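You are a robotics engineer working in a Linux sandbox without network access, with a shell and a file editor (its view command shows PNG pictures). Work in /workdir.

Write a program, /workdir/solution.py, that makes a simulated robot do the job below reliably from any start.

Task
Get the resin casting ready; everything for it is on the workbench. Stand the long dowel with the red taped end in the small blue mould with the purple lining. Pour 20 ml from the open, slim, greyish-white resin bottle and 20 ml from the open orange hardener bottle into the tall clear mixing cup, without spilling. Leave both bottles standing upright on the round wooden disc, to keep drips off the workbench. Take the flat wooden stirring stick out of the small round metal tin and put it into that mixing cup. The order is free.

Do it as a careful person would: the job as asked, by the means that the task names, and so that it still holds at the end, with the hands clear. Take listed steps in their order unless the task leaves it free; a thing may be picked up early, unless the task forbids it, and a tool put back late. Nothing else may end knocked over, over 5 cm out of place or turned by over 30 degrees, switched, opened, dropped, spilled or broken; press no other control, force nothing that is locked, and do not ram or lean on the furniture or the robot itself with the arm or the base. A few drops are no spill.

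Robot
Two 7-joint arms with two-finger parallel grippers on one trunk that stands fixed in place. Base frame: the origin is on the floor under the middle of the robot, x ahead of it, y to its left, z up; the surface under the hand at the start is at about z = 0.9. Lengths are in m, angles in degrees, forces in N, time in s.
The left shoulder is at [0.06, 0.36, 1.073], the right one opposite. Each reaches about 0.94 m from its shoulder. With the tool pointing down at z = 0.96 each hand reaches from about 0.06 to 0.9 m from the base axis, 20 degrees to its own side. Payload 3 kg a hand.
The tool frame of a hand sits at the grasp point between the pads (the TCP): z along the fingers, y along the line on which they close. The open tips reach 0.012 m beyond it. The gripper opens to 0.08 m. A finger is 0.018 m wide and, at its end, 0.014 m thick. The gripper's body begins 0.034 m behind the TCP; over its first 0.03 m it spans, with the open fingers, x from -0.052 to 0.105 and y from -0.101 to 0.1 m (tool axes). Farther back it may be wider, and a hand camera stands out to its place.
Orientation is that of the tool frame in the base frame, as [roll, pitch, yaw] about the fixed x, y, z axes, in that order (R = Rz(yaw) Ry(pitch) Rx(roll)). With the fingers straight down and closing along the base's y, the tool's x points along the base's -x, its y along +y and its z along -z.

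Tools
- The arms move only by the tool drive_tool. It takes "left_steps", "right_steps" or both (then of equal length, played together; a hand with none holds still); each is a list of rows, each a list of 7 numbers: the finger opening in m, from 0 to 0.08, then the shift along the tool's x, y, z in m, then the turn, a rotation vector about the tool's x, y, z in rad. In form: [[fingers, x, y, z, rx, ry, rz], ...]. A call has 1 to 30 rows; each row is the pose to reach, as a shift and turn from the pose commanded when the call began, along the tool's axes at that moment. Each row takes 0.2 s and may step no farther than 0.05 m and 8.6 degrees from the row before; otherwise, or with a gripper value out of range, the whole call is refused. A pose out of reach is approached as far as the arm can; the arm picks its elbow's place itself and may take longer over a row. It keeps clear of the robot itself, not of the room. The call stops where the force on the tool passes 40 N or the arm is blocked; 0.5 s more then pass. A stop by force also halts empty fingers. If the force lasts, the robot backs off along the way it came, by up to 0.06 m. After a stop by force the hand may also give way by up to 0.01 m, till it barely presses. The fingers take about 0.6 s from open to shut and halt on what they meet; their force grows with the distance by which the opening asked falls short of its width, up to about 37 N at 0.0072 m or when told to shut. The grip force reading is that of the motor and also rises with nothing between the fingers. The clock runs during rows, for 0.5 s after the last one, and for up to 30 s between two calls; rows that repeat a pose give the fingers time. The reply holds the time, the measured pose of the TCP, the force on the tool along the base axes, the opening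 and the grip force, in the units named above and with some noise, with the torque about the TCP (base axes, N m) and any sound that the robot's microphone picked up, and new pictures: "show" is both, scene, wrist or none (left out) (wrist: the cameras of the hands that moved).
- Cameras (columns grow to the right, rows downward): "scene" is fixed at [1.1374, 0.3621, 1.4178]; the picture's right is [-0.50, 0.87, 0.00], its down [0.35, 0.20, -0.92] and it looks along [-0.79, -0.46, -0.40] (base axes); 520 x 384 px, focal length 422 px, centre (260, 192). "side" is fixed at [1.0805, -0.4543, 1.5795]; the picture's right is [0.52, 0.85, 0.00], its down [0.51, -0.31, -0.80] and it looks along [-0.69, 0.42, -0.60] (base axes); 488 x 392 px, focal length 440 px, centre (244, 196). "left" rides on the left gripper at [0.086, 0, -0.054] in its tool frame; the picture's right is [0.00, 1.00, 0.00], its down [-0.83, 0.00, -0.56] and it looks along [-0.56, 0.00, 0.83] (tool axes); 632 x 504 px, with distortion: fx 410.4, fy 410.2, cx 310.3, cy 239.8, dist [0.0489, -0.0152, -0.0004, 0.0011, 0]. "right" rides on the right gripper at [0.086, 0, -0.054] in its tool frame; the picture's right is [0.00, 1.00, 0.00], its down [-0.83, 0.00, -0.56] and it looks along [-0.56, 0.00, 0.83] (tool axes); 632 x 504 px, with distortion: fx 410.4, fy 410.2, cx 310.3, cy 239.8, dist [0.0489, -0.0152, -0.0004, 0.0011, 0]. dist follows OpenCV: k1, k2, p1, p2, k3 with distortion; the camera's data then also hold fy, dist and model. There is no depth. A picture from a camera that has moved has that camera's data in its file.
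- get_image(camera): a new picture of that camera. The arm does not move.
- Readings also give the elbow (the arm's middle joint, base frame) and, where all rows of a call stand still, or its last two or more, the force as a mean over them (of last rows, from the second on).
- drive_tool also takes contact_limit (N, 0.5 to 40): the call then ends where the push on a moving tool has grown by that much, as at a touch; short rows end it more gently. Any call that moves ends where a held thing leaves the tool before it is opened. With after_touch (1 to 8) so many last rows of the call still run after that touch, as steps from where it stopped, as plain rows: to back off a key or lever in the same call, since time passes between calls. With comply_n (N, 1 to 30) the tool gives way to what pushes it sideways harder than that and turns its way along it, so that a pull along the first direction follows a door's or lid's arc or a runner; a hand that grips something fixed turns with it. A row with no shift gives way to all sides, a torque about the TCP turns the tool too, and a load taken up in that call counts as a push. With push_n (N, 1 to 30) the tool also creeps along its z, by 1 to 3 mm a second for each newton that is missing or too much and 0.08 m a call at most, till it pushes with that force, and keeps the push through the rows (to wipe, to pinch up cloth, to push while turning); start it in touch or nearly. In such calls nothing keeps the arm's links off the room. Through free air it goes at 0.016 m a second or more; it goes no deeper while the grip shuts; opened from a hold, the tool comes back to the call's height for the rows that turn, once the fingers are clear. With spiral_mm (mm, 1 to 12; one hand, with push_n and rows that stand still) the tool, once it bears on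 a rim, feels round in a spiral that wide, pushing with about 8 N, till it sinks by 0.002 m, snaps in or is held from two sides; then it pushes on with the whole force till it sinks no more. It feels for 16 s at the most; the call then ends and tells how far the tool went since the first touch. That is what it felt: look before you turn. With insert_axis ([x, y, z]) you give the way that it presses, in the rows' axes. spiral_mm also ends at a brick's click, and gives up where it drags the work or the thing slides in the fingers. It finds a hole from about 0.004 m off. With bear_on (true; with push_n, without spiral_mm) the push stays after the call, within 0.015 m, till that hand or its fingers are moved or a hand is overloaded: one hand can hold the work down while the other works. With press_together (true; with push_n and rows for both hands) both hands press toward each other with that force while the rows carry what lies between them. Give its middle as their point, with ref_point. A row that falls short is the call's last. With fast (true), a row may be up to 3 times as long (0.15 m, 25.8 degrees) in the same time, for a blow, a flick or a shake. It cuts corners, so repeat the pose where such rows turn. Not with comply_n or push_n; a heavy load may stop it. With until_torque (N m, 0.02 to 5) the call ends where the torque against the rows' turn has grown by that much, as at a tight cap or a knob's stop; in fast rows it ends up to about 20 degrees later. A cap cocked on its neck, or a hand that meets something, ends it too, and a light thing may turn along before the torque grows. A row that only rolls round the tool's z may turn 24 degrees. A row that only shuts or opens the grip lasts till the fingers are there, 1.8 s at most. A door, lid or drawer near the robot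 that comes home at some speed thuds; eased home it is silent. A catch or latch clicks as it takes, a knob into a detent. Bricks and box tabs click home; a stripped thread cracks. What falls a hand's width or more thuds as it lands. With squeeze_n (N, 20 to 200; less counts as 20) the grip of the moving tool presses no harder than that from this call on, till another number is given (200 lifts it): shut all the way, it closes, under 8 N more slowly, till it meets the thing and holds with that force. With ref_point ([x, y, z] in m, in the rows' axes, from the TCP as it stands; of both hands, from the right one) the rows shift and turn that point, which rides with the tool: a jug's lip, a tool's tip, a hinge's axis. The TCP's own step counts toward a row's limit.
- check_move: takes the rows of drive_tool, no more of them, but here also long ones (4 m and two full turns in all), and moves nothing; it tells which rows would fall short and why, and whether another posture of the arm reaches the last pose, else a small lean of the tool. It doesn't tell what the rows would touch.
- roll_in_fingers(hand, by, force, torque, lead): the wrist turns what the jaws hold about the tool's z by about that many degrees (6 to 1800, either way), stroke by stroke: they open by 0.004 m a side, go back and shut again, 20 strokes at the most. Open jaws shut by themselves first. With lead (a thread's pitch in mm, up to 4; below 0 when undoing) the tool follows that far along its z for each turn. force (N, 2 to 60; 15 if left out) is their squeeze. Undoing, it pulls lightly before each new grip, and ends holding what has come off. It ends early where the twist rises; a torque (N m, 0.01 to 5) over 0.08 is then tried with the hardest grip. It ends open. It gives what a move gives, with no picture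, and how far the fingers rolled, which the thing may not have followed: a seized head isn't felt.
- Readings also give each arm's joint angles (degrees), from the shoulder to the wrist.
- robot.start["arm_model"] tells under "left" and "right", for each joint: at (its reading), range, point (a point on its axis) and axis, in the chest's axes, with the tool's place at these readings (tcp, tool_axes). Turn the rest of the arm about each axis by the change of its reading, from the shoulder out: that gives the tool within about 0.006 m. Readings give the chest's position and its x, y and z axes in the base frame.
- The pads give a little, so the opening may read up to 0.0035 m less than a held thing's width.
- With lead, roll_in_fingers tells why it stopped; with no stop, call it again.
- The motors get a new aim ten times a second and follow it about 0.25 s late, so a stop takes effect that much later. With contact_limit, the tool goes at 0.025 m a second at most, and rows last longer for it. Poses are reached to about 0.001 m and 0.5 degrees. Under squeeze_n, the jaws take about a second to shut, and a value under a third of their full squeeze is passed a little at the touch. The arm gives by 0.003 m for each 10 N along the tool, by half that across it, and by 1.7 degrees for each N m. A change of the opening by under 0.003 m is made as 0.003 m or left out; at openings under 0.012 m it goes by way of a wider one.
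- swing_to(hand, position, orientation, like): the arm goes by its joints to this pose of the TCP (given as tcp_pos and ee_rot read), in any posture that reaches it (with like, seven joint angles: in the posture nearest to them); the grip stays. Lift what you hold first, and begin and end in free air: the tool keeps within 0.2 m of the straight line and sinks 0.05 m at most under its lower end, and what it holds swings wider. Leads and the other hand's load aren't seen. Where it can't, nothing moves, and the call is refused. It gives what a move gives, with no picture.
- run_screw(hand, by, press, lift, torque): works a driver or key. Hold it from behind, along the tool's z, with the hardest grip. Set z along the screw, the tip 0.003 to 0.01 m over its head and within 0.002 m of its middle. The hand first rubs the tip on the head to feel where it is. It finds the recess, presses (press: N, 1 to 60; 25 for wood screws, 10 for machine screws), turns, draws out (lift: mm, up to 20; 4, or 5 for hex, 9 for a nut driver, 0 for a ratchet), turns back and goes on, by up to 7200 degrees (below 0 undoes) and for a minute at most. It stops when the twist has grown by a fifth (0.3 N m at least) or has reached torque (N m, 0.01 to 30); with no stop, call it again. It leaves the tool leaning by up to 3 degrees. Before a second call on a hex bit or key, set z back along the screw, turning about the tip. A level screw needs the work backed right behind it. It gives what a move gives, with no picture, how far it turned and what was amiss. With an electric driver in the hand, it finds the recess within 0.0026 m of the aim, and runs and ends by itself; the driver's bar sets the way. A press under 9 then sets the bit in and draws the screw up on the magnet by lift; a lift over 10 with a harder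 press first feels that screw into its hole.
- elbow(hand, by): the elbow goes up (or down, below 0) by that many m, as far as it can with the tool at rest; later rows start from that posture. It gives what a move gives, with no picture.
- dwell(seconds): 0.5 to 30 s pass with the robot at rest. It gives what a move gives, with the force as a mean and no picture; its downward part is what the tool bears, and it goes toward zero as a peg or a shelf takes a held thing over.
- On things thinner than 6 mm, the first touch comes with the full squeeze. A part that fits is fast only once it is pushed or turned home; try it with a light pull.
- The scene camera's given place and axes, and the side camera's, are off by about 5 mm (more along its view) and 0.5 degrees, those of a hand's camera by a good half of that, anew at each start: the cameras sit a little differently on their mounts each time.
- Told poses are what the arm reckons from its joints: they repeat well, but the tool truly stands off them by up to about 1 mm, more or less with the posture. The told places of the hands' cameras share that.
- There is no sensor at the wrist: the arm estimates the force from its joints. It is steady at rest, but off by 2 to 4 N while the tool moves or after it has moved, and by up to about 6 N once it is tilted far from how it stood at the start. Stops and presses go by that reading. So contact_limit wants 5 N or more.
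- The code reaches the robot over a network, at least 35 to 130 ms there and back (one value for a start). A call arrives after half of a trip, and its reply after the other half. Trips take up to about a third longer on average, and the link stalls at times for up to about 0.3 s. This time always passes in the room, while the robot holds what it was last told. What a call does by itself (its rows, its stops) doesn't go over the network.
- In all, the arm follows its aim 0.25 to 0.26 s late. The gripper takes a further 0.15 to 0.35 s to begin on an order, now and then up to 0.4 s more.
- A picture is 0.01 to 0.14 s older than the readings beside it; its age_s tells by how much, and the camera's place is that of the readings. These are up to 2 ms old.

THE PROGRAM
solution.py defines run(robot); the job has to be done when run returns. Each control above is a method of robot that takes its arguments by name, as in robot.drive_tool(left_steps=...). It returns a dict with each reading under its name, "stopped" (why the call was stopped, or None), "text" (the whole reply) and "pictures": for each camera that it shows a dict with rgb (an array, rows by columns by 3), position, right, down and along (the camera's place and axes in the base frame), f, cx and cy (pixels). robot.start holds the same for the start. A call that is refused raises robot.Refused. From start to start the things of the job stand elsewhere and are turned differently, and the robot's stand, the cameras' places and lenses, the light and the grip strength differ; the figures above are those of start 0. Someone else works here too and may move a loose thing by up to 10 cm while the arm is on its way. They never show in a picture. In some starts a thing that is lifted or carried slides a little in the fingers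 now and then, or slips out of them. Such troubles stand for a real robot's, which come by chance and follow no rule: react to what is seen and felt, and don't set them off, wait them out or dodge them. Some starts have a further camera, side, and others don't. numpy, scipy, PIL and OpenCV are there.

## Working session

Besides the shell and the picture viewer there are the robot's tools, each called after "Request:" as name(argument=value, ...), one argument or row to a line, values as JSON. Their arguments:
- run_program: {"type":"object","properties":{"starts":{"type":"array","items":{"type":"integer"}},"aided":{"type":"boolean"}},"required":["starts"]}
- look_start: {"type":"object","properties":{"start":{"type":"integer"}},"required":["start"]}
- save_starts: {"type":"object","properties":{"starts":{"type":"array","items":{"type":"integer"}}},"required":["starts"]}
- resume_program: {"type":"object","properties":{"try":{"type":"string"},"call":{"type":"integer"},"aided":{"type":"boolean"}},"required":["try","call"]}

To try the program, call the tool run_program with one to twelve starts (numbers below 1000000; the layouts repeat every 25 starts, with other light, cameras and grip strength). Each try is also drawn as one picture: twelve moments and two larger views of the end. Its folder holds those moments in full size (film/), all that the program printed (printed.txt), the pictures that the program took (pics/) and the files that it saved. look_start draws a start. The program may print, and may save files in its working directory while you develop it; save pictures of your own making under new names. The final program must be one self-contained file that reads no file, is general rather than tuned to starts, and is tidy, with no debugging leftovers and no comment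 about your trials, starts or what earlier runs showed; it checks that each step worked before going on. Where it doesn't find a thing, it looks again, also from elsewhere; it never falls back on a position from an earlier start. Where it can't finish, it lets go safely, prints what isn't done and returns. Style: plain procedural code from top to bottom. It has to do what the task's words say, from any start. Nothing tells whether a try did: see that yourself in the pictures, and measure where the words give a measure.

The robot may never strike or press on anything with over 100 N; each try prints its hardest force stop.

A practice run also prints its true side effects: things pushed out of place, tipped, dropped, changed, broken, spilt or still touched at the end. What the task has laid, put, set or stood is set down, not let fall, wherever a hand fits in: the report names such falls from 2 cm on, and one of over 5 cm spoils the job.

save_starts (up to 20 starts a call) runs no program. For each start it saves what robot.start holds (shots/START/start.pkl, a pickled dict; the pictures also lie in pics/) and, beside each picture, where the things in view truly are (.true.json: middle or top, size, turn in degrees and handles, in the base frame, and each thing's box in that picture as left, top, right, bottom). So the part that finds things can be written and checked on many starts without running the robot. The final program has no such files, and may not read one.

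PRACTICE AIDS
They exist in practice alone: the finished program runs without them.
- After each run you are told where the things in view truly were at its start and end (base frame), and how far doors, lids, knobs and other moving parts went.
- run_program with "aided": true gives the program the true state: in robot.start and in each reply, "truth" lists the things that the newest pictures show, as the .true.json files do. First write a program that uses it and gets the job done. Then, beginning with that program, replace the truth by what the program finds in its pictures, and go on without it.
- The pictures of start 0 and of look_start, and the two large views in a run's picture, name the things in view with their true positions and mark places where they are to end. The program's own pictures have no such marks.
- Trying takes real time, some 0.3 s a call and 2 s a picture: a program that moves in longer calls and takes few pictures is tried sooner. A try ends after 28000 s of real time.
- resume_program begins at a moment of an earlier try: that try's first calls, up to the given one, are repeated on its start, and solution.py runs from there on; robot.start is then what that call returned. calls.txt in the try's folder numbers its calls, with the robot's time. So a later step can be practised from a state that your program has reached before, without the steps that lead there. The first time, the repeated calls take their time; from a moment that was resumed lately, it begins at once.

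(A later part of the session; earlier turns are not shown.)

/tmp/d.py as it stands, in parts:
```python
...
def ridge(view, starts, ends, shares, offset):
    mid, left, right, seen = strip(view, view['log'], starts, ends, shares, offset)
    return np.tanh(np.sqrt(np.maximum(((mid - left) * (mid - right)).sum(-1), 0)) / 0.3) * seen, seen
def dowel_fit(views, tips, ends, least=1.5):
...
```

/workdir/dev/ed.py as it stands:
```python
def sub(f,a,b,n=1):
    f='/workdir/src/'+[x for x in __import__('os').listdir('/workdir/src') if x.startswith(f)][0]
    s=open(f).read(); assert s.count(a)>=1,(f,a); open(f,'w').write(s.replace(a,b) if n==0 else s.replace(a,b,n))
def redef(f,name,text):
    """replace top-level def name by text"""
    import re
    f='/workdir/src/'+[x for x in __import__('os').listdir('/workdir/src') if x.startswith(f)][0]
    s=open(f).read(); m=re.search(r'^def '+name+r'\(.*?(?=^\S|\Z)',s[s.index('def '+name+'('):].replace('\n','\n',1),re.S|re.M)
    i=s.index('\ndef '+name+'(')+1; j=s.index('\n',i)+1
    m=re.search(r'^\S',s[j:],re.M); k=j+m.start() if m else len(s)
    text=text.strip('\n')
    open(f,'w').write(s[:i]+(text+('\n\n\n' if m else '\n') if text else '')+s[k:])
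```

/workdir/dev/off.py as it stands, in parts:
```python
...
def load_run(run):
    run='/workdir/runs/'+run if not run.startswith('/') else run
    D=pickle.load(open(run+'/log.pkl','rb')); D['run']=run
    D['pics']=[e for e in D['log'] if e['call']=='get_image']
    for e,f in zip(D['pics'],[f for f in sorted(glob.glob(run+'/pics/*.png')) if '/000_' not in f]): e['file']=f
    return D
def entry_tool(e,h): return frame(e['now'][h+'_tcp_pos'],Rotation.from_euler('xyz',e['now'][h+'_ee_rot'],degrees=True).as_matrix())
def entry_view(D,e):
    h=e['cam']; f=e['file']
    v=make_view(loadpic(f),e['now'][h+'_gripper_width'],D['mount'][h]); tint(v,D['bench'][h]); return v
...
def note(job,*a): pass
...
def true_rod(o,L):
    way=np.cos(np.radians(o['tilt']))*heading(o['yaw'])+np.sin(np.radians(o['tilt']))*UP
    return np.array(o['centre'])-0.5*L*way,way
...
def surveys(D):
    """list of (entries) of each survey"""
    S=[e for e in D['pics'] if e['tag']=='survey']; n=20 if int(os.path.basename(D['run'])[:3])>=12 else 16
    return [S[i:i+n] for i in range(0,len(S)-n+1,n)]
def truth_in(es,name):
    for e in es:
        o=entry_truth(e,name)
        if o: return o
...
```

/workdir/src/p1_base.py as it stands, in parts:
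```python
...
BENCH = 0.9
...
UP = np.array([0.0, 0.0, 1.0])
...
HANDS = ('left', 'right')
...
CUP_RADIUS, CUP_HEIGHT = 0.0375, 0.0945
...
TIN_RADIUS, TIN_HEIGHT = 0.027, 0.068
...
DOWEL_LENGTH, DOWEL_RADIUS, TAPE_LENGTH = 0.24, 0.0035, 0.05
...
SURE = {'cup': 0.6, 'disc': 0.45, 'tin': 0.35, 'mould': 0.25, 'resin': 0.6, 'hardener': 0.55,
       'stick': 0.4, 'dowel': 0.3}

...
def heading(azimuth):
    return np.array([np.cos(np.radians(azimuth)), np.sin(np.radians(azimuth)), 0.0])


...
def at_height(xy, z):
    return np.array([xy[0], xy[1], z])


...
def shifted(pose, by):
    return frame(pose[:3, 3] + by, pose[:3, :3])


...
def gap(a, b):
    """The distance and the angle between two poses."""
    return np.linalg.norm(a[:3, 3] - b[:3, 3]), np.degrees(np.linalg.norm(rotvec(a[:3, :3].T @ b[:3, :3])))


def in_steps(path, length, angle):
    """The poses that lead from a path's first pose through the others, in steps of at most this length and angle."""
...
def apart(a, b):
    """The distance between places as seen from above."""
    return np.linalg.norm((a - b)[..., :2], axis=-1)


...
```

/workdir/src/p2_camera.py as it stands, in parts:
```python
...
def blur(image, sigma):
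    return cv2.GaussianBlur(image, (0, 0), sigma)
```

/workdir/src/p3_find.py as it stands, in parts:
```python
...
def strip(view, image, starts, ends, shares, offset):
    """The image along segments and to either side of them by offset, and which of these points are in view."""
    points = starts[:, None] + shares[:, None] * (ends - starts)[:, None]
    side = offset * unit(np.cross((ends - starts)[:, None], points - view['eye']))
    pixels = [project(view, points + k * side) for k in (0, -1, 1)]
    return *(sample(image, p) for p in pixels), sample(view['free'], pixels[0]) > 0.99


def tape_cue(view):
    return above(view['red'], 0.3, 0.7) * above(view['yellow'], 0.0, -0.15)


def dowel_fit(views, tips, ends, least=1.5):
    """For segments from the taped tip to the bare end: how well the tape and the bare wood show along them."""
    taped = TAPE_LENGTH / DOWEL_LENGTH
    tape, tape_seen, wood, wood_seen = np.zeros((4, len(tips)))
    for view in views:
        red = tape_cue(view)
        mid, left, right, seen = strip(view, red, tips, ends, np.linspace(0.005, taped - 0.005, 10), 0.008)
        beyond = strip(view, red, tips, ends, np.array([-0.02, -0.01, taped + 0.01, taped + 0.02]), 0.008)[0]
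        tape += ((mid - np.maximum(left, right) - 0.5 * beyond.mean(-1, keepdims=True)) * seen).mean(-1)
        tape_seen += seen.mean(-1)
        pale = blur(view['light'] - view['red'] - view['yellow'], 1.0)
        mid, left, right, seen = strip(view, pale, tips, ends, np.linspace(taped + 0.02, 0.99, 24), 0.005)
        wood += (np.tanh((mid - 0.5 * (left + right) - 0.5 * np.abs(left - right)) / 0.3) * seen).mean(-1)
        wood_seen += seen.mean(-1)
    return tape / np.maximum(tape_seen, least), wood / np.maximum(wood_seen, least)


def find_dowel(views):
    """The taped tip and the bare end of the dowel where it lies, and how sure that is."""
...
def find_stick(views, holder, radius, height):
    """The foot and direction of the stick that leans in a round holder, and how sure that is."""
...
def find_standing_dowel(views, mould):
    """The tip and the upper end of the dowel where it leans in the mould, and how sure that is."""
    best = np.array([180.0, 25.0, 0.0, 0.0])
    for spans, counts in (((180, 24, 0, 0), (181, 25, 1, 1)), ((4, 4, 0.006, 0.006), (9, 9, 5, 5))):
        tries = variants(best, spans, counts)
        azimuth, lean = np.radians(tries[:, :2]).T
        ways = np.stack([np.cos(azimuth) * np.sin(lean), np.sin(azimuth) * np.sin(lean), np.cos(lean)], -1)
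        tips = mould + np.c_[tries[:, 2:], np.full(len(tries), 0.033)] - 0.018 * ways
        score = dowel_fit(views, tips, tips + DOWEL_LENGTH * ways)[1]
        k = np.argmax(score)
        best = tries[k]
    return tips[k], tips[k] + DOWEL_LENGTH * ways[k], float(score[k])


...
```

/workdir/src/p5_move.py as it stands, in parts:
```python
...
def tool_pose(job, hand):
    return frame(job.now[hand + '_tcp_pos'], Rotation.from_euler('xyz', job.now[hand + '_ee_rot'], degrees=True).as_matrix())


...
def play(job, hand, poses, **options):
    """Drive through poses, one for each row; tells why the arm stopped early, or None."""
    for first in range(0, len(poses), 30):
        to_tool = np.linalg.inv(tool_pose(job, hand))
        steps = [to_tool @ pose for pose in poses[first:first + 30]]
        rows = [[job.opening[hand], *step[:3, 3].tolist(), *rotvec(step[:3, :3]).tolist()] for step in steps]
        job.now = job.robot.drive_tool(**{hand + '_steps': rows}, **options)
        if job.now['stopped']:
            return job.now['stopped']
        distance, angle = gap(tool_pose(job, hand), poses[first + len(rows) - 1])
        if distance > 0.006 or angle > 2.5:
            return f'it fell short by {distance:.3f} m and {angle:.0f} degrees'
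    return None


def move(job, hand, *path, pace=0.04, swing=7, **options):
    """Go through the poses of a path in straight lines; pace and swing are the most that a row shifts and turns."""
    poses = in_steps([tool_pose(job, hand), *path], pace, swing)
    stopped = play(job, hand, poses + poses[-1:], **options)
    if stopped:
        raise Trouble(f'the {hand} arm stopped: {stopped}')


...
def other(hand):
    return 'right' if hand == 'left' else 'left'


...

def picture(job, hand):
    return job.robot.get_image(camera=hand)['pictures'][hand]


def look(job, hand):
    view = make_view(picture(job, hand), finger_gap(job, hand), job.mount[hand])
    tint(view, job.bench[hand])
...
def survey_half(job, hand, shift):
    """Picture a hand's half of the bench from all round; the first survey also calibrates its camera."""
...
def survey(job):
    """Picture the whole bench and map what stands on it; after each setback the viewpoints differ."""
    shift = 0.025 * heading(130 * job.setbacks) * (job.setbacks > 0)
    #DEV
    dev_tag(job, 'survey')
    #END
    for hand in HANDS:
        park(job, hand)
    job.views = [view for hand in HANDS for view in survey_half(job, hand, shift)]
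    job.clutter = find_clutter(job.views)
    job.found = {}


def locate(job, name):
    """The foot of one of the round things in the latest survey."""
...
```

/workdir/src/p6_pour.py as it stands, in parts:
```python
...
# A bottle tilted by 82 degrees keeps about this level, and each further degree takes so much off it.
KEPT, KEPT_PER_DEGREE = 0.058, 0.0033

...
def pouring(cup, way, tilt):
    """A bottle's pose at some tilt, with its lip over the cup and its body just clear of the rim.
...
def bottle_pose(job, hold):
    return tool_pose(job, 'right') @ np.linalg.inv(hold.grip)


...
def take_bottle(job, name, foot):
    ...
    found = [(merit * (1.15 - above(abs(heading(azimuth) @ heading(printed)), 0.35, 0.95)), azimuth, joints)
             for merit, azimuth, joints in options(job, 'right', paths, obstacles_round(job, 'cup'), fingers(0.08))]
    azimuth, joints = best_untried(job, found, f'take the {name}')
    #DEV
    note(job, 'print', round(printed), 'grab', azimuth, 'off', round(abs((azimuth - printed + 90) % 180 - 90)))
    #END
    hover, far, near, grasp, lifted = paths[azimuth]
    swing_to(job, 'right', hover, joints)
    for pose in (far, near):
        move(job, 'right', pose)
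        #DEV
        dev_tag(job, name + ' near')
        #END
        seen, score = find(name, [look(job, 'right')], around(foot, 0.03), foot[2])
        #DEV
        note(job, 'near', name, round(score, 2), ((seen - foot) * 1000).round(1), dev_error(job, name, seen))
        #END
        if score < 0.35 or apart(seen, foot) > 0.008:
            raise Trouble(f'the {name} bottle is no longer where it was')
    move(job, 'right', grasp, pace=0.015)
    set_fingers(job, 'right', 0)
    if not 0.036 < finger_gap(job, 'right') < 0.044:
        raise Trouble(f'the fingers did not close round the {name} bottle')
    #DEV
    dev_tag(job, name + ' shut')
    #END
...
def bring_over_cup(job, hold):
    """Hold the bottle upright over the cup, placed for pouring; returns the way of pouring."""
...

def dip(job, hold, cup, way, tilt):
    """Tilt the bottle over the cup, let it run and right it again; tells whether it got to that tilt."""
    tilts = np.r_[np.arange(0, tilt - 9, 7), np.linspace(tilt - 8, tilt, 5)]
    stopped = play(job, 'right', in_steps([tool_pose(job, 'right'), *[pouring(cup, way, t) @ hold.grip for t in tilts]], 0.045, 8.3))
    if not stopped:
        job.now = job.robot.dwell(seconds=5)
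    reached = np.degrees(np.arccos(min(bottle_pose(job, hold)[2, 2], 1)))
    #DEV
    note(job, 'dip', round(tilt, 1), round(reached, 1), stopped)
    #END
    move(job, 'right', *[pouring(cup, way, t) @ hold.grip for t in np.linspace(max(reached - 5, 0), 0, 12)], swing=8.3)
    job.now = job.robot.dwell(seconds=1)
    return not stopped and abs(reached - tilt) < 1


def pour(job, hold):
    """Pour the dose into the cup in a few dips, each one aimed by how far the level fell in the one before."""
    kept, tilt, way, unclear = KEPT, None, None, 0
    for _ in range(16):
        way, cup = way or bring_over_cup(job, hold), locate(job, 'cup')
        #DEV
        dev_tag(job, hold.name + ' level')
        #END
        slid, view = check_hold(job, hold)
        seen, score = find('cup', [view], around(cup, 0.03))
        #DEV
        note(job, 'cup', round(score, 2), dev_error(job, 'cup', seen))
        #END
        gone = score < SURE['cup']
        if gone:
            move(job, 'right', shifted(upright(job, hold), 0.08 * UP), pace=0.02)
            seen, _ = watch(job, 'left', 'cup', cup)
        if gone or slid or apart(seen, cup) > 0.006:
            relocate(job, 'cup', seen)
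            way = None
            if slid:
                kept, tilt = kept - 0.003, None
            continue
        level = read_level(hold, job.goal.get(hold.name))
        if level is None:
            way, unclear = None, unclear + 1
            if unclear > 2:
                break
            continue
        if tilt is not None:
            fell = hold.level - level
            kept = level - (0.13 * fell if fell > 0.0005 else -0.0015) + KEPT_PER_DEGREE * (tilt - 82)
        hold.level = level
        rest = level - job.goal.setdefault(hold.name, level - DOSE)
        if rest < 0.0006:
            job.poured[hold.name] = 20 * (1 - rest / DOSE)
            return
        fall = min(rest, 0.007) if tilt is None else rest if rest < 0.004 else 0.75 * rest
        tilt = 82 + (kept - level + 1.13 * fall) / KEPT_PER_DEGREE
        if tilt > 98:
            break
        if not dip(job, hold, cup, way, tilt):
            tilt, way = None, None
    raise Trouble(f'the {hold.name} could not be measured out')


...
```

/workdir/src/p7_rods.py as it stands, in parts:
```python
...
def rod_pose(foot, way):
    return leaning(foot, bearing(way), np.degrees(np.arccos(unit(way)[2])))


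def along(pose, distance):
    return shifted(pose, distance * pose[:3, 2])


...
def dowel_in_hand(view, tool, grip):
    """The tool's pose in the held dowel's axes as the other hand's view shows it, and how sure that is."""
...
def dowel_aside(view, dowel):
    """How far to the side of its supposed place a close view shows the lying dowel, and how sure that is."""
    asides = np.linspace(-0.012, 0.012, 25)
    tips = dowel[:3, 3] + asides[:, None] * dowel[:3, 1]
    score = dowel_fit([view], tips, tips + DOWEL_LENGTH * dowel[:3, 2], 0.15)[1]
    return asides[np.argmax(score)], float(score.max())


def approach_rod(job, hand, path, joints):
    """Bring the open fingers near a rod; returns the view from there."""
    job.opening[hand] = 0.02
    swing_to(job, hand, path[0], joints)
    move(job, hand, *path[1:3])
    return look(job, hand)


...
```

```bash
cd /workdir; cat src/p7*; echo ======; cat /tmp/d.py; echo =====; cat dev/off.py; cat dev/log.sh
```

```text
# ---------------------------------------------------------------- the stick and the dowel

def leaning(foot, azimuth, lean):
    """A rod's pose: its z runs up the rod, which leans toward azimuth, and its x points out of its upper side."""
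    return frame(foot, turn(UP, azimuth) @ turn([0, 1, 0], lean) @ turn(UP, 180))


def rod_pose(foot, way):
    return leaning(foot, bearing(way), np.degrees(np.arccos(unit(way)[2])))


def along(pose, distance):
    return shifted(pose, distance * pose[:3, 2])


def rod_points(pose, start, end):
    return carried(pose, np.arange(start, end, 0.008)[:, None] * UP)


def rod_load(grip, span):
    """Points on a span of a held rod and on the fingers, in the tool's axes."""
    return np.vstack([rod_points(np.linalg.inv(grip), *span), fingers(0.02)])


def rod_grab_path(job, hand, rod, grip):
    """The way down to a grasp along the fingers, and up from it."""
    grasp = rod @ grip
    near, lifted = along(grasp, -0.06), shifted(grasp, 0.08 * unit(UP + rod[2, 2] * rod[:3, 2]))
    return [hovering(job, hand, near, HOVER), shifted(near, 0.04 * UP), near, grasp, lifted, hovering(job, hand, lifted, HOVER)]


def plan_rod(job, name, rod, span, grips, place_paths, obstacles):
    """The hand, grip, path and posture for taking a rod; grips that also serve to put it in its place come first."""
    paths = {hand: {key: rod_grab_path(job, hand, rod, grip) for key, grip in grips.items()} for hand in HANDS}
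    takes = sorted([(merit / (1 + 5 * abs(grips[key][2, 3] - 0.6 * span[1])), (hand, key), joints) for hand in HANDS
                    for merit, key, joints in options(job, hand, paths[hand], obstacles, NOTHING)], key=lambda take: -take[0])
    direct = []
    for merit, (hand, key), joints in takes:
        grip = grips[key]
        places = options(job, hand, place_paths(paths[hand][key][-1], grip), obstacles, rod_load(grip, span), joints)
        direct += [(min(merit, places[0][0]), (hand, key), joints)] if places else []
        if sum(option[0] > 0.7 * merit for option in direct) > 3:
            break
    #DEV
    note(job, 'takes', len(takes), [(round(float(m), 2), k) for m, k, q in takes[:1]], 'direct', len(direct))
    #END
    (hand, key), joints = best_untried(job, direct or takes, f'take the {name}')
    return hand, grips[key], paths[hand][key], joints


def stick_grips():
    """The tool's poses in the stick's axes that take its upper end by the flat faces."""
    return {(swing, flip): along(frame([0, 0, STICK_LENGTH - 0.008], turn([1, 0, 0], swing) @ aim(flip, 90)), -0.002 - 0.00015 * abs(swing))
            for swing in (-32, -16, 0, 16, 32) for flip in (90, 270)}


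def stick_place_paths(start, grip, cup):
    """Ways to lower the stick upright into the middle of the cup."""
    paths = {}
    for spin in range(0, 360, 15):
        down = standing(cup + 0.004 * UP, spin) @ grip
        over, away = shifted(down, (CUP_HEIGHT + 0.03) * UP), along(down, -0.05)
        paths[spin] = [start, over, down, away, shifted(away, 0.05 * UP)]
    return paths


def dowel_grips():
    """The tool's poses in the axes of the lying dowel, with the finger tips just above the bench top."""
    grips = {}
    for spot, tilt, flip in [(spot, tilt, flip) for spot in range(25, 221, 15) for tilt in (-26, -13, 0, 13, 26) for flip in (0, 180)]:
        axes = turn([0, 1, 0], tilt - 90) @ turn(UP, flip)
        tips = 0.009 * abs(np.sin(np.radians(tilt))) + 0.001 - DOWEL_RADIUS
        grips[spot, tilt, flip] = frame(np.array([tips, 0, spot / 1000]) - 0.012 * axes[:, 2], axes)
    return grips


def dowel_place_paths(start, grip, mould):
    """The taped end goes down into the mould and over to its wall, while the shaft is leant onto the opposite rim."""
    paths = {}
    for azimuth in range(-180, 180, 15):
        poses = [leaning(mould - aside * heading(azimuth) + 0.0205 * UP, azimuth, lean)
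                 for aside, lean in np.linspace((0.006, 20), (0.012, 38), 4)]
        over, away = along(poses[0], 0.06) @ grip, along(poses[-1] @ grip, -0.06)
        paths[azimuth] = [start, shifted(over, 0.05 * UP), over, *[pose @ grip for pose in poses], away, shifted(away, 0.12 * UP)]
    return paths


def dowel_lay_paths(start, grip, obstacles):
    """Ways to lay the held dowel down where it has the most room round it."""
    tree = cKDTree(obstacles[:, :2])
    lying = {(x, y, azimuth): leaning([x, y, BENCH + DOWEL_RADIUS] - 0.5 * DOWEL_LENGTH * heading(azimuth), azimuth, 90)
             for x, y, azimuth in variants((0.58, 0.2, 165), (0.15, 0.3, 165), (7, 13, 12))}
    roomy = sorted(lying, key=lambda key: -tree.query(rod_points(lying[key], 0, DOWEL_LENGTH)[:, :2])[0].min())[:100]
    return {key: [start, raised(lying[key] @ grip, start[2, 3]), lying[key] @ grip] for key in roomy}


def dowel_in_hand(view, tool, grip):
    """The tool's pose in the held dowel's axes as the other hand's view shows it, and how sure that is."""
    best, told = np.zeros(3), np.linalg.inv(grip)
    for spans, counts in (((0.06, 0.009, 30), (21, 7, 61)), ((0.004, 0.002, 1.5), (9, 5, 13))):
        tries = variants(best, spans, counts)
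        poses = np.array([tool @ slide(np.zeros(3), *x) @ told for x in tries])
        score = np.mean(dowel_fit([view], poses[:, :3, 3], poses[:, :3, 3] + DOWEL_LENGTH * poses[:, :3, 2], 0.7), 0)
        k = np.argmax(score - 0.03 * np.linalg.norm(tries / (0.02, 0.005, 20), axis=1))
        best = tries[k]
    return np.linalg.inv(poses[k]) @ tool, float(score[k])


def dowel_aside(view, dowel):
    """How far to the side of its supposed place a close view shows the lying dowel, and how sure that is."""
    asides = np.linspace(-0.012, 0.012, 25)
    tips = dowel[:3, 3] + asides[:, None] * dowel[:3, 1]
    score = dowel_fit([view], tips, tips + DOWEL_LENGTH * dowel[:3, 2], 0.15)[1]
    return asides[np.argmax(score)], float(score.max())


def approach_rod(job, hand, path, joints):
    """Bring the open fingers near a rod; returns the view from there."""
    job.opening[hand] = 0.02
    swing_to(job, hand, path[0], joints)
    move(job, hand, *path[1:3])
    return look(job, hand)


def lift_rod(job, hand, name, path):
    grasp, lifted, hover = path[3:]
    move(job, hand, grasp, pace=0.012)
    set_fingers(job, hand, 0)
    #DEV
    note(job, 'gap', finger_gap(job, hand))
    #END
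    if not holds(job, hand) or finger_gap(job, hand) > 0.009:
        raise Trouble(f'the fingers did not close on the {name}')
    move(job, hand, lifted, pace=0.012)
    move(job, hand, hover, pace=0.025)


def release_rod(job, hand, name, away, clear):
    if not holds(job, hand):
        raise Trouble(f'the {name} is not in the hand')
    set_fingers(job, hand, 0.02)
    job.released.add(name)
    move(job, hand, away, pace=0.012)
    move(job, hand, clear)


def stick_done(job):
    #DEV
    note(job, 'stick in cup', round(find_stick(job.views, locate(job, 'cup'), CUP_RADIUS, CUP_HEIGHT)[2], 2), dev_truth(job, 'stick'))
    #END
    return 'stick' in job.released


def stand_in_cup(job, hand, grip):
    """Carry the held stick over the cup, lower it to the bottom and let it go."""
    for _ in range(3):
        cup = locate(job, 'cup')
        paths = stick_place_paths(tool_pose(job, hand), grip, cup)
        _, over, down, away, clear = paths[choose(job, hand, paths, obstacles_round(job, 'cup'),
                                                  rod_load(grip, (0, STICK_LENGTH)), 'put the stick into the cup')]
        move(job, hand, over, pace=0.025)
        #DEV
        dev_tag(job, 'stick over')
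        #END
        seen, score = find('cup', [look(job, hand)], around(cup, 0.03))
        #DEV
        note(job, 'cup', round(score, 2), dev_error(job, 'cup', seen), 'stick', dev_rod(job, 'stick', over @ np.linalg.inv(grip)))
        #END
        if score < SURE['cup']:
            seen, _ = watch(job, other(hand), 'cup', cup)
        if apart(seen, cup) < 0.008:
            move(job, hand, shifted(down, 0.025 * UP), pace=0.012)
            touch(job, hand, down)
            return release_rod(job, hand, 'stick', away, clear)
        relocate(job, 'cup', seen)
    raise Trouble('the stick could not be lined up with the cup')


def do_stick(job):
    """Take the stick out of the tin and stand it in the cup."""
    tin, cup = locate(job, 'tin'), locate(job, 'cup')
    foot, way, score = find_stick(job.views, tin, TIN_RADIUS, TIN_HEIGHT)
    #DEV
    note(job, 'stick', round(score, 2), dev_rod(job, 'stick', rod_pose(foot, way)))
    #END
    if score < SURE['stick']:
        raise Trouble('the stick is not in the tin')
    hand, grip, path, joints = plan_rod(job, 'stick', rod_pose(foot, way), (0, STICK_LENGTH), stick_grips(),
                                        lambda start, grip: stick_place_paths(start, grip, cup), obstacles_round(job, 'cup'))
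    #DEV
    dev_tag(job, 'stick near')
    #END
    seen, score = find('tin', [approach_rod(job, hand, path, joints)], around(tin, 0.03))
    #DEV
    note(job, 'near tin', round(score, 2), ((seen - tin) * 1000).round(1), dev_error(job, 'tin', seen))
    #END
    if score < 0.15 or apart(seen, tin) > 0.006:
        raise Trouble('the tin is no longer where it was')
    try:
        lift_rod(job, hand, 'stick', path)
        stand_in_cup(job, hand, grip)
    finally:
        if holds(job, hand):
            put_back(job, hand, path[3:])


def dowel_done(job):
    job.dowel = NOTHING
    #DEV
    tip, end, score = find_standing_dowel(job.views, locate(job, 'mould'))
    note(job, 'dowel in mould', round(score, 2), dev_rod(job, 'dowel', rod_pose(tip, end - tip)))
    #END
    if 'dowel' in job.released:
        tip, end, score = find_standing_dowel(job.views, locate(job, 'mould'))
        if score > SURE['dowel']:
            job.dowel = np.linspace(tip, end, 30)
    return len(job.dowel) > 0


def stand_in_mould(job, hand, grip):
    """Carry the held dowel over the mould and, once the other hand has seen them lined up, lean it in.

    Returns False, with the dowel still in the hand, where its grip doesn't allow that."""
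    for _ in range(4):
        mould = locate(job, 'mould')
        paths = dowel_place_paths(tool_pose(job, hand), grip, mould)
        found = options(job, hand, paths, obstacles_round(job, 'cup', 'mould'),
                        rod_load(grip, (0.06, DOWEL_LENGTH)), joint_angles(job, hand))
        if not found:
            break
        _, top, over, *inward, away, clear = paths[best_untried(job, found, 'put the dowel into the mould')[0]]
        move(job, hand, top, over, pace=0.025)
        #DEV
        dev_tag(job, 'dowel over'); job.robot.grip = grip
        #END
        seen, view = watch(job, other(hand), 'mould', mould, over[:3, 1])
        held, score = dowel_in_hand(view, tool_pose(job, hand), grip)
        slid = gap(np.linalg.inv(held), np.linalg.inv(grip))[0]
        #DEV
        note(job, 'in hand', round(score, 2), 'slid', round(slid, 4), 'error', dev_rod(job, 'dowel', over @ np.linalg.inv(grip)), dev_rod(job, 'dowel', over @ np.linalg.inv(held)))
        #END
        if score > SURE['dowel'] and slid < 0.004 and apart(seen, mould) < 0.005:
            move(job, hand, inward[0], pace=0.01)
            move(job, hand, *inward[1:], pace=0.005, swing=1.5)
            release_rod(job, hand, 'dowel', away, clear)
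            return True
        move(job, hand, top, pace=0.025)
        if apart(seen, mould) >= 0.005:
            relocate(job, 'mould', seen)
        if score > SURE['dowel']:
            grip[:] = held
    return False


def do_dowel(job):
    """Stand the dowel in the mould or, if it can't be gripped for that where it lies, lay it in a free place."""
    mould = locate(job, 'mould')
    tip, end, score = find_dowel(job.views)
    if score < SURE['dowel']:
        raise Trouble('the dowel is not to be found')
    dowel, obstacles = rod_pose(tip, end - tip), obstacles_round(job, 'cup', 'mould')
    #DEV
    note(job, 'dowel', round(score, 2), dev_rod(job, 'dowel', dowel))
    #END
    hand, grip, path, joints = plan_rod(job, 'dowel', dowel, (0.06, DOWEL_LENGTH), dowel_grips(),
                                        lambda start, grip: dowel_place_paths(start, grip, mould), obstacles)
    #DEV
    dev_tag(job, 'dowel near')
    #END
    aside, score = dowel_aside(approach_rod(job, hand, path, joints), dowel)
    #DEV
    note(job, 'near dowel', round(score, 2), aside)
    #END
    if score < 0.2 or abs(aside) > 0.005:
        raise Trouble('the dowel is no longer where it was')
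    try:
        lift_rod(job, hand, 'dowel', path)
        if not stand_in_mould(job, hand, grip):
            move(job, hand, path[-1], pace=0.025)
            paths = dowel_lay_paths(path[-1], grip, np.vstack([obstacles, circle(mould, 0.12), circle(locate(job, 'disc'), DISC_RADIUS)]))
            put_back(job, hand, paths[choose(job, hand, paths, obstacles, rod_load(grip, (0, DOWEL_LENGTH)), 'lay the dowel down')][::-1])
            set_fingers(job, hand, 0.02)
    finally:
        if holds(job, hand):
            put_back(job, hand, path[3:])
======
exec(open('dev/off.py').read())
def ridge(view, starts, ends, shares, offset):
    mid, left, right, seen = strip(view, view['log'], starts, ends, shares, offset)
    return np.tanh(np.sqrt(np.maximum(((mid - left) * (mid - right)).sum(-1), 0)) / 0.3) * seen, seen
def dowel_fit(views, tips, ends, least=1.5):
    taped = TAPE_LENGTH / DOWEL_LENGTH
    tape, tape_seen, wood, wood_seen = np.zeros((4, len(tips)))
    for view in views:
        red = tape_cue(view)
        mid, left, right, seen = strip(view, red, tips, ends, np.linspace(0.005, taped - 0.005, 10), 0.008)
        beyond = strip(view, red, tips, ends, np.array([-0.02, -0.01, taped + 0.01, taped + 0.02]), 0.008)[0]
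        tape += ((mid - np.maximum(left, right) - 0.5 * beyond.mean(-1, keepdims=True)) * seen).mean(-1)
        tape_seen += seen.mean(-1)
        line, seen = ridge(view, tips, ends, np.linspace(taped + 0.02, 0.99, 24), 0.0055)
        wood += line.mean(-1)
        wood_seen += seen.mean(-1)
    return tape / np.maximum(tape_seen, least), wood / np.maximum(wood_seen, least)
def find_standing_dowel(views, mould):
    best = np.array([180.0, 30.0, 0.0, 0.0])
    for spans, counts in (((180, 20, 0, 0), (241, 21, 1, 1)), ((4, 4, 0.006, 0.006), (9, 9, 5, 5))):
        tries = variants(best, spans, counts)
        azimuth, lean = np.radians(tries[:, :2]).T
        ways = np.stack([np.cos(azimuth) * np.sin(lean), np.sin(azimuth) * np.sin(lean), np.cos(lean)], -1)
        tips = mould + np.c_[tries[:, 2:], np.full(len(tries), 0.033)] - 0.018 * ways
        tape,score = dowel_fit(views, tips, tips + DOWEL_LENGTH * ways)
        k = np.argmax(score)
        best = tries[k]
    return tips[k], tips[k] + DOWEL_LENGTH * ways[k], float(score[k]),tape[k]
def find_in_cup(views, cup):
    best = np.array([180.0, 0.0, 0.0])
    for spans, counts in (((180, 0.024, 0.024), (73, 7, 7)), ((5, 0.006, 0.006), (11, 5, 5))):
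        tries = variants(best, spans, counts)
        feet = cup + np.c_[tries[:, 1:], np.full(len(tries), 0.003)]
        rests = cup + np.array([heading(a) for a in tries[:, 0]]) * (CUP_RADIUS - 0.004) + CUP_HEIGHT * UP
        tops = feet + STICK_LENGTH * unit(rests - feet)
        lines, seens = zip(*[ridge(view, feet, tops, np.linspace(0.72, 0.97, 10), 0.0075) for view in views])
        score = np.sum(lines, (0, 2)) / np.maximum(np.sum(seens, (0, 2)), 20) * (apart(feet, cup) < 0.028)
        k = np.argmax(score); best = tries[k]
    return feet[k], tops[k], float(score[k])
def cerr(o,a,b): return ((0.5*(a+b)-o['centre'])*1000).round(0)
if __name__=='__main__':
  for s in (26,27,28,30,31,32,36):
    D=load_run(f'012_start{s}'); S=surveys(D)
    for k in (2,3,len(S)-1):
        es=S[k]; V=[entry_view(D,e) for e in es]
        m=at_height(truth_in(es,'mould')['centre'],BENCH); c=at_height(truth_in(es,'cup')['centre'],BENCH)
        t=time.time(); a,b,sc,tp=find_standing_dowel(V,m); t1=time.time(); f,g,s2=find_in_cup(V,c); t2=time.time(); u,w,s3=find_dowel(V)
        print(s,k,'standing',round(sc,2),round(tp,2),cerr(truth_in(es,'dowel'),a,b),'cup',round(s2,2),cerr(truth_in(es,'stick'),f,g),'lying',round(s3,2),'' if u is None else cerr(truth_in(es,'dowel'),u,w),round(t1-t,1),round(t2-t1,1),round(time.time()-t2,1))
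=====
import json,glob,pickle,os,sys,time
for f in sorted(glob.glob('/workdir/src/p*.py')): exec(compile(open(f).read(),f,'exec'))
np.set_printoptions(precision=4,suppress=True,linewidth=200)
def loadpic(f):
    p=json.load(open(f.replace('.png','.json')))
    for k in('position','right','down','along','dist'):
        if k in p: p[k]=np.array(p[k],float)
    p['rgb']=cv2.imread(f)[:,:,::-1].copy(); return p
def truth(s):
    T={}
    for f in glob.glob(f'/workdir/shots/{s%25}/pics/*.true.json'):
        for o in json.load(open(f))['things']: T[o['name']]=o
    return T
def start_of(s): return pickle.load(open(f'/workdir/shots/{s%25}/start.pkl','rb'))
def sno(run): return int(run.split('start')[-1])
def save(im,f='/tmp/t.png'):
    im=np.clip(im,0,255).astype(np.uint8); cv2.imwrite(f,im[:,:,::-1] if im.ndim==3 else im)
def tile(ims,n):
    ims=list(ims)
    while len(ims)%n: ims.append(ims[0]*0)
    return np.vstack([np.hstack(ims[i:i+n]) for i in range(0,len(ims),n)])
NAMES={'cup':'mixing cup','disc':'round table top','tin':'stick tin','mould':'silicone mould','resin':'resin bottle','hardener':'hardener bottle'}
OLD=['/workdir/runs/007_start3']+[f'/workdir/runs/008_start{s}' for s in(1,4,5,6,8,9,10,11,13,14)]
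def first_survey(run,hand,n=None):
    n=n or (8 if int(os.path.basename(run)[:3])<12 else 10)
    fs=sorted(f for f in glob.glob(run+f'/pics/*_{hand}.png') if '000_' not in f)[:n]
    V=[make_view(loadpic(f),0.08,np.zeros(6)) for f in fs]
    c='/workdir/dev/cache_'+os.path.basename(run)+hand+'.pkl'
    if os.path.exists(c): M=pickle.load(open(c,'rb'))
    else: M=calibrate(V); pickle.dump(M,open(c,'wb'))
    for v in V: v['eye'],v['axes']=mounted(v,M)
    B=bench_colour(V)
    for v in V: tint(v,B)
    return V,M,B
def load_run(run):
    run='/workdir/runs/'+run if not run.startswith('/') else run
    D=pickle.load(open(run+'/log.pkl','rb')); D['run']=run
    D['pics']=[e for e in D['log'] if e['call']=='get_image']
    for e,f in zip(D['pics'],[f for f in sorted(glob.glob(run+'/pics/*.png')) if '/000_' not in f]): e['file']=f
    return D
def entry_tool(e,h): return frame(e['now'][h+'_tcp_pos'],Rotation.from_euler('xyz',e['now'][h+'_ee_rot'],degrees=True).as_matrix())
def entry_view(D,e):
    h=e['cam']; f=e['file']
    v=make_view(loadpic(f),e['now'][h+'_gripper_width'],D['mount'][h]); tint(v,D['bench'][h]); return v
def entry_truth(e,name):
    o=[o for o in e['truth'] if o['name']==NAMES.get(name,name)]; return o[0] if o else None
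NAMES.update(dowel='taped dowel',stick='stirring stick')
def note(job,*a): pass
def survey_of(run):
    """views of the first survey of a run (cached mounts)"""
    return first_survey(run,'left')[0]+first_survey(run,'right')[0]
ALL=OLD+['/workdir/runs/010_start2','/workdir/runs/010_start7']
def fake_job(s):
    st=start_of(s); job=SimpleNamespace(now=dict(st),arm={h:arm_model(st,h) for h in HANDS},tried=Counter())
    for h in HANDS:
        q=inverse(job.arm[h],frame([0.38,0.55*side(h),1.33],aim(0,90)),np.radians([-15,-35,-15,118,-10,92,-28])); job.now[h+'_joint angles']=np.degrees(q)
    return job
def true_rod(o,L):
    way=np.cos(np.radians(o['tilt']))*heading(o['yaw'])+np.sin(np.radians(o['tilt']))*UP
    return np.array(o['centre'])-0.5*L*way,way
def height_map(C,k=4,extra=()):
    H=np.zeros((160,280))
    ij=lambda p:(min(159,max(0,int(round((p[0]-WORK_AREA[0])/CELL)))),min(279,max(0,int(round((p[1]-WORK_AREA[2])/CELL)))))
    for p in C: H[ij(p)]=max(H[ij(p)],p[2]-BENCH)
    im=cv2.applyColorMap((H/0.17*255).astype(np.uint8),cv2.COLORMAP_TURBO)[:,:,::-1].copy()
    for p in extra: im[ij(p)]=255
    return cv2.resize(im,None,fx=k,fy=k,interpolation=cv2.INTER_NEAREST)
def surveys(D):
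    """list of (entries) of each survey"""
    S=[e for e in D['pics'] if e['tag']=='survey']; n=20 if int(os.path.basename(D['run'])[:3])>=12 else 16
    return [S[i:i+n] for i in range(0,len(S)-n+1,n)]
def truth_in(es,name):
    for e in es:
        o=entry_truth(e,name)
        if o: return o
def crop(v,p,r,size=200):
    c=project(v,np.array([p]))[0]; k=v['K'][0,0]*r/np.linalg.norm(p-v['eye'])
    if not (0<c[0]<632 and 0<c[1]<504): return None
    M=np.array([[size/2/k,0,size/2-c[0]*size/2/k],[0,size/2/k,size/2-c[1]*size/2/k]])
    return cv2.warpAffine(v['rgb'],M,(size,size),flags=cv2.INTER_CUBIC)
#!/bin/bash
# usage: log.sh run [from-call] [n lines]
grep -v -E 'TRUTH (paint|measuring|bottle cap)' /workdir/runs/$1/dev.txt | awk -v f=${2:-0} '{n=substr($1,2)+0} n>=f' | grep -v -E "${SKIP:-^$}" | head -${3:-80} | cut -c1-${W:-170}
```

```bash
cd /workdir; cat > /tmp/e1.py <<'EOF'
exec(open('dev/ed.py').read())
# pour model
sub('p6',"KEPT, KEPT_PER_DEGREE = 0.058, 0.0033","KEPT, KEPT_PER_DEGREE = 0.0595, 0.00335")
redef('p6','dip','''
def dip(job, hold, cup, way, tilt):
    """Tilt the bottle over the cup, let it run and right it again; returns the tilt reached, or None if it was stopped."""
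    for tilts in (np.r_[np.arange(0, tilt - 9, 7), tilt - 8, tilt - 5, tilt - 3, tilt - 3], [tilt - 1.5, tilt, tilt]):
        path = [tool_pose(job, 'right'), *[pouring(cup, way, t) @ hold.grip for t in tilts]]
        stopped = play(job, 'right', in_steps(path, 0.045, 8.3))
        if stopped:
            break
    else:
        job.now = job.robot.dwell(seconds=5)
    reached = np.degrees(np.arccos(min(bottle_pose(job, hold)[2, 2], 1)))
    #DEV
    note(job, 'dip', round(tilt, 1), round(reached, 1), stopped)
    #END
    move(job, 'right', *[pouring(cup, way, t) @ hold.grip for t in np.linspace(max(reached - 5, 0), 0, 12)], swing=8.3)
    job.now = job.robot.dwell(seconds=1)
    return None if stopped else reached
''')
sub('p6',"kept, tilt, way, unclear = KEPT, None, None, 0\n    for _ in range(16):\n        way, cup = way or bring_over_cup(job, hold), locate(job, 'cup')",
"kept, gauged, tilt, way, unclear = KEPT, False, None, None, 0\n    for _ in range(16):\n        if way is None:\n            way, kept, gauged, tilt = bring_over_cup(job, hold), min(kept - 0.001, KEPT), False, None\n        cup = locate(job, 'cup')")
sub('p6',"KEPT, KEPT_PER_DEGREE = 0.0595, 0.00335","KEPT, KEPT_PER_DEGREE = 0.0605, 0.00335")
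sub('p6',"""            way = None
            if slid:
                kept, tilt = kept - 0.003, None
            continue
""","""            way = None
            continue
""")
sub('p6',"""            fell = hold.level - level
            kept = level - (0.13 * fell if fell > 0.0005 else -0.0015) + KEPT_PER_DEGREE * (tilt - 82)
""","""            least, gauged = level + KEPT_PER_DEGREE * (tilt - 82), hold.level - level > 0.0005
            kept = least if gauged else max(kept, least + 0.0005)
""")
sub('p6',"if rest < 0.0006:","if rest < 0.0007:")
sub('p6',"""        fall = min(rest, 0.007) if tilt is None else rest if rest < 0.004 else 0.75 * rest
        tilt = 82 + (kept - level + 1.13 * fall) / KEPT_PER_DEGREE
        if tilt > 98:
            break
        if not dip(job, hold, cup, way, tilt):
            tilt, way = None, None
""","""        fall = rest if rest < 0.004 else 0.8 * rest if gauged else min(0.8 * rest, 0.007)
        wanted = 82 + (kept - level + fall) / KEPT_PER_DEGREE
        if wanted > 98:
            break
        tilt = dip(job, hold, cup, way, wanted)
        if tilt is None:
            way = None
""")
# picture
redef('p5','picture','''
def picture(job, hand):
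    """A hand camera's picture, taken once the arm has come to rest."""
    job.now = job.robot.dwell(seconds=0.5)
    return job.robot.get_image(camera=hand)['pictures'][hand]
''')
sub('p5',"""    job.views = [view for hand in HANDS for view in survey_half(job, hand, shift)]
""","""    job.views = []
    for hand in HANDS:
        job.views += survey_half(job, hand, shift)
""")
sub('p5',"""        if distance > 0.006 or angle > 2.5:
""","""        if distance > 0.006 or angle > 2.5:
            #DEV
            note(job, 'short', hand, job.now[hand + '_joint angles'], job.now[hand + '_wrist_force'], job.now['text'][:200].replace('\\n', ' '))
            #END
""")
# near check
sub('p6',"""    for pose in (far, near):
""","""    for pose, leeway in ((far, 0.02), (near, 0.011)):
""")
sub('p6',"if score < 0.35 or apart(seen, foot) > 0.008:","if score < 0.35 or abs((seen - foot) @ heading(azimuth)) > leeway or abs((seen - foot) @ heading(azimuth + 90)) > 0.008:")
# rods
sub('p7',"    move(job, hand, grasp, pace=0.012)\n","    move(job, hand, along(grasp, -0.008), pace=0.012)\n    move(job, hand, grasp, pace=0.002)\n")
sub('p3','''def tape_cue(view):''','''def ridge(view, starts, ends, shares, offset):
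    """From 0 to 1 along segments: how much their colour differs, in the same way, from that on both sides."""
    mid, left, right, seen = strip(view, view['log'], starts, ends, shares, offset)
    return np.tanh(np.sqrt(np.maximum(((mid - left) * (mid - right)).sum(-1), 0)) / 0.3) * seen, seen


def tape_cue(view):''')
sub('p3',"""        pale = blur(view['light'] - view['red'] - view['yellow'], 1.0)
        mid, left, right, seen = strip(view, pale, tips, ends, np.linspace(taped + 0.02, 0.99, 24), 0.005)
        wood += (np.tanh((mid - 0.5 * (left + right) - 0.5 * np.abs(left - right)) / 0.3) * seen).mean(-1)
""","""        shaft, seen = ridge(view, tips, ends, np.linspace(taped + 0.02, 0.99, 24), 0.0055)
        wood += shaft.mean(-1)
""")
sub('p3',"""    best = np.array([180.0, 25.0, 0.0, 0.0])
    for spans, counts in (((180, 24, 0, 0), (181, 25, 1, 1)),""","""    best = np.array([180.0, 30.0, 0.0, 0.0])
    for spans, counts in (((180, 20, 0, 0), (241, 21, 1, 1)),""")
sub('p7',"""        if score > SURE['dowel']:
            job.dowel""","""        if score > SURE['standing dowel']:
            job.dowel""")
sub('p1',"'stick': 0.4, 'dowel': 0.3}"," 'stick': 0.4, 'dowel': 0.4, 'standing dowel': 0.6}")
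EOF
python3 /tmp/e1.py; sed -n '/^def pour(/,/^def stand_on_disc/p' src/p6*
cat > /tmp/d2.py <<'EOF'
exec(open('dev/off.py').read())
for s in (26,27,28,30,31,32,36):
    D=load_run(f'012_start{s}')
    for i,e in enumerate(D['pics']):
        if e['tag']=='dowel near':
            es=[x for x in D['pics'][:i] if x['tag']=='survey'][-20:]
            tip,way=true_rod(truth_in(es,'dowel'),0.24)
            V=[entry_view(D,x) for x in es]; u,w,sc=find_dowel(V); d=rod_pose(u,w-u); v=entry_view(D,e)
            print(s,'found',round(sc,2),'aside',np.round(dowel_aside(v,d),4),'shifted',[round(dowel_aside(v,shifted(d,k*d[:3,1]))[1],2) for k in (-.08,-.05,-.03,.03,.05,.08)])
        if e['tag']=='dowel over':
            v=entry_view(D,e); h=other(e['cam']); tool=entry_tool(e,h); g=e['grip']
            held,sc=dowel_in_hand(v,tool,g); 
            print(s,'  in hand',round(sc,2),round(gap(np.linalg.inv(held),np.linalg.inv(g))[0],4),'none',[round(dowel_in_hand(v,shifted(tool,k),g)[1],2) for k in (0.12*UP+0.1*tool[:3,1],-0.1*tool[:3,1],0.1*tool[:3,1])])
EOF
python3 /tmp/d2.py
```

```text
def pour(job, hold):
    """Pour the dose into the cup in a few dips, each one aimed by how far the level fell in the one before."""
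    kept, gauged, tilt, way, unclear = KEPT, False, None, None, 0
    for _ in range(16):
        if way is None:
            way, kept, gauged, tilt = bring_over_cup(job, hold), min(kept - 0.001, KEPT), False, None
        cup = locate(job, 'cup')
        #DEV
        dev_tag(job, hold.name + ' level')
        #END
        slid, view = check_hold(job, hold)
        seen, score = find('cup', [view], around(cup, 0.03))
        #DEV
        note(job, 'cup', round(score, 2), dev_error(job, 'cup', seen))
        #END
        gone = score < SURE['cup']
        if gone:
            move(job, 'right', shifted(upright(job, hold), 0.08 * UP), pace=0.02)
            seen, _ = watch(job, 'left', 'cup', cup)
        if gone or slid or apart(seen, cup) > 0.006:
            relocate(job, 'cup', seen)
            way = None
            continue
        level = read_level(hold, job.goal.get(hold.name))
        if level is None:
            way, unclear = None, unclear + 1
            if unclear > 2:
                break
            continue
        if tilt is not None:
            least, gauged = level + KEPT_PER_DEGREE * (tilt - 82), hold.level - level > 0.0005
            kept = least if gauged else max(kept, least + 0.0005)
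        hold.level = level
        rest = level - job.goal.setdefault(hold.name, level - DOSE)
        if rest < 0.0007:
            job.poured[hold.name] = 20 * (1 - rest / DOSE)
            return
        fall = rest if rest < 0.004 else 0.8 * rest if gauged else min(0.8 * rest, 0.007)
        wanted = 82 + (kept - level + fall) / KEPT_PER_DEGREE
        if wanted > 98:
            break
        tilt = dip(job, hold, cup, way, wanted)
        if tilt is None:
            way = None
    raise Trouble(f'the {hold.name} could not be measured out')


def stand_on_disc(job, hold, alone):
26 found 0.72 aside [0.     0.9983] shifted [0.34, 0.02, 0.08, 0.08, 0.08, 0.1]
26   in hand 0.89 0.0016 none [0.63, 0.7, 0.42]
27 found 0.85 aside [0.     0.8249] shifted [0.22, 0.31, 0.53, 0.16, 0.18, 0.27]
27   in hand 0.83 0.001 none [0.18, 0.41, 0.38]
28 found 0.79 aside [-0.006  1.   ] shifted [0.33, 0.43, 0.36, 0.18, 0.15, 0.14]
28   in hand 0.96 0.001 none [0.17, 0.57, 0.77]
30 found 0.72 aside [0.     0.9996] shifted [0.46, 0.35, 0.15, 0.17, 0.25, 0.31]
30   in hand 0.77 0.001 none [0.0, 0.29, 0.22]
31 found 0.73 aside [-0.001   0.9889] shifted [0.37, 0.03, 0.11, 0.08, 0.1, 0.12]
31   in hand 0.9 0.0014 none [0.57, 0.7, 0.55]
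32 found 0.67 aside [0.001  0.9994] shifted [0.26, 0.33, 0.14, 0.12, 0.21, 0.29]
32   in hand 0.74 0.0014 none [0.0, 0.28, 0.23]
36 found 0.86 aside [-0.002   0.9994] shifted [0.34, 0.22, 0.17, 0.11, 0.81, 0.23]
36 found 0.84 aside [0.     0.9995] shifted [0.23, 0.15, 0.14, 0.14, 0.44, 0.26]
36   in hand 0.72 0.0021 none [0.0, 0.43, 0.7]
```

```bash
cd /workdir; cat > /tmp/e2.py <<'EOF'
exec(open('dev/ed.py').read())
sub('p7','def dowel_aside(','def dowel_shown(')
redef('p7','dowel_shown','''
def dowel_shown(view, dowel):
    """How clearly a close view shows the lying dowel at its supposed place, or just beside that."""
    tips = dowel[:3, 3] + np.linspace(-0.003, 0.003, 7)[:, None] * dowel[:3, 1]
    return float(dowel_fit([view], tips, tips + DOWEL_LENGTH * dowel[:3, 2], 0.15)[1].max())
''')
sub('p7',"aside, score = dowel_aside(approach_rod(job, hand, path, joints), dowel)","score = dowel_shown(approach_rod(job, hand, path, joints), dowel)")
sub('p7',"round(score, 2), aside)","round(score, 2))")
sub('p7',"if score < 0.2 or abs(aside) > 0.005:","if score < SURE['dowel']:")
EOF
python3 /tmp/e2.py; cat > /tmp/d3.py <<'EOF'
exec(open('dev/off.py').read())
import resource
for s in (26,27,28,30,31,32,36):
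    D=load_run(f'012_start{s}'); S=surveys(D)
    out=[]
    for k in (2,3):
        es=S[k]; V=[entry_view(D,e) for e in es]
        t=at_height(truth_in(es,'tin')['centre'],BENCH); c=at_height(truth_in(es,'cup')['centre'],BENCH)
        f,w,sc=find_stick(V,t,TIN_RADIUS,TIN_HEIGHT); f2,w2,sc2=find_stick(V,c,CUP_RADIUS,CUP_HEIGHT)
        o=truth_in(es,'stick'); tf,tw=true_rod(o,0.114)
        print(s,k,'tin',round(sc,2),'cup',round(sc2,2),'true foot-cup',((tf-c)*1000).round(0),'tilt',o['tilt'],'top r',round(apart(tf+0.114*tw,c),4),'found top err',((f2+0.114*w2-tf-0.114*tw)*1000).round(0), o['size'])
print(resource.getrusage(0).ru_maxrss/1000)
EOF
python3 /tmp/d3.py
```

```text
26 2 tin 0.71 cup 0.47 true foot-cup [ 10. 267.   3.] tilt 63 top r 0.3191 found top err [ -44. -294.   -0.] [0.114, 0.01, 0.002]
26 3 tin 0.32 cup 0.58 true foot-cup [-6.  1. -2.] tilt 90 top r 0.0061 found top err [-34.   3.   1.] [0.114, 0.01, 0.002]
27 2 tin 0.69 cup 0.54 true foot-cup [-21. 287.   3.] tilt 63 top r 0.3392 found top err [  12. -303.   -9.] [0.114, 0.01, 0.002]
27 3 tin 0.28 cup 0.56 true foot-cup [-6.  0. -2.] tilt 90 top r 0.006 found top err [  1.  35. -16.] [0.114, 0.01, 0.002]
28 2 tin 0.69 cup 0.52 true foot-cup [-148.  275.    3.] tilt 63 top r 0.357 found top err [ 166. -355.   -9.] [0.114, 0.01, 0.002]
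28 3 tin 0.28 cup 0.63 true foot-cup [ 18. -16.   4.] tilt 90 top r 0.0241 found top err [ 15.  -5. -15.] [0.114, 0.01, 0.002]
30 2 tin 0.73 cup 0.53 true foot-cup [  4. 247.   3.] tilt 63 top r 0.2989 found top err [  17. -274.   13.] [0.114, 0.01, 0.002]
30 3 tin 0.28 cup 0.59 true foot-cup [-2. -3. -1.] tilt 86 top r 0.011 found top err [-26.  -2. -14.] [0.114, 0.01, 0.002]
31 2 tin 0.72 cup 0.5 true foot-cup [-17. 289.   3.] tilt 63 top r 0.341 found top err [ -25. -339.   -3.] [0.114, 0.01, 0.002]
31 3 tin 0.26 cup 0.64 true foot-cup [-11.   1.  -0.] tilt 90 top r 0.011 found top err [-29.  -1.  -4.] [0.114, 0.01, 0.002]
32 2 tin 0.72 cup 0.46 true foot-cup [-121.  227.    3.] tilt 63 top r 0.3022 found top err [  84. -302.    3.] [0.114, 0.01, 0.002]
32 3 tin 0.3 cup 0.56 true foot-cup [-6. -2. -1.] tilt 90 top r 0.0063 found top err [-19. -25. -14.] [0.114, 0.01, 0.002]
36 2 tin 0.74 cup 0.43 true foot-cup [-85. 341.   3.] tilt 63 top r 0.401 found top err [  43. -386.   -4.] [0.114, 0.01, 0.002]
36 3 tin 0.31 cup 0.6 true foot-cup [-0.  8. -2.] tilt 91 top r 0.006 found top err [ -4.  31. -13.] [0.114, 0.01, 0.002]
538.428
```

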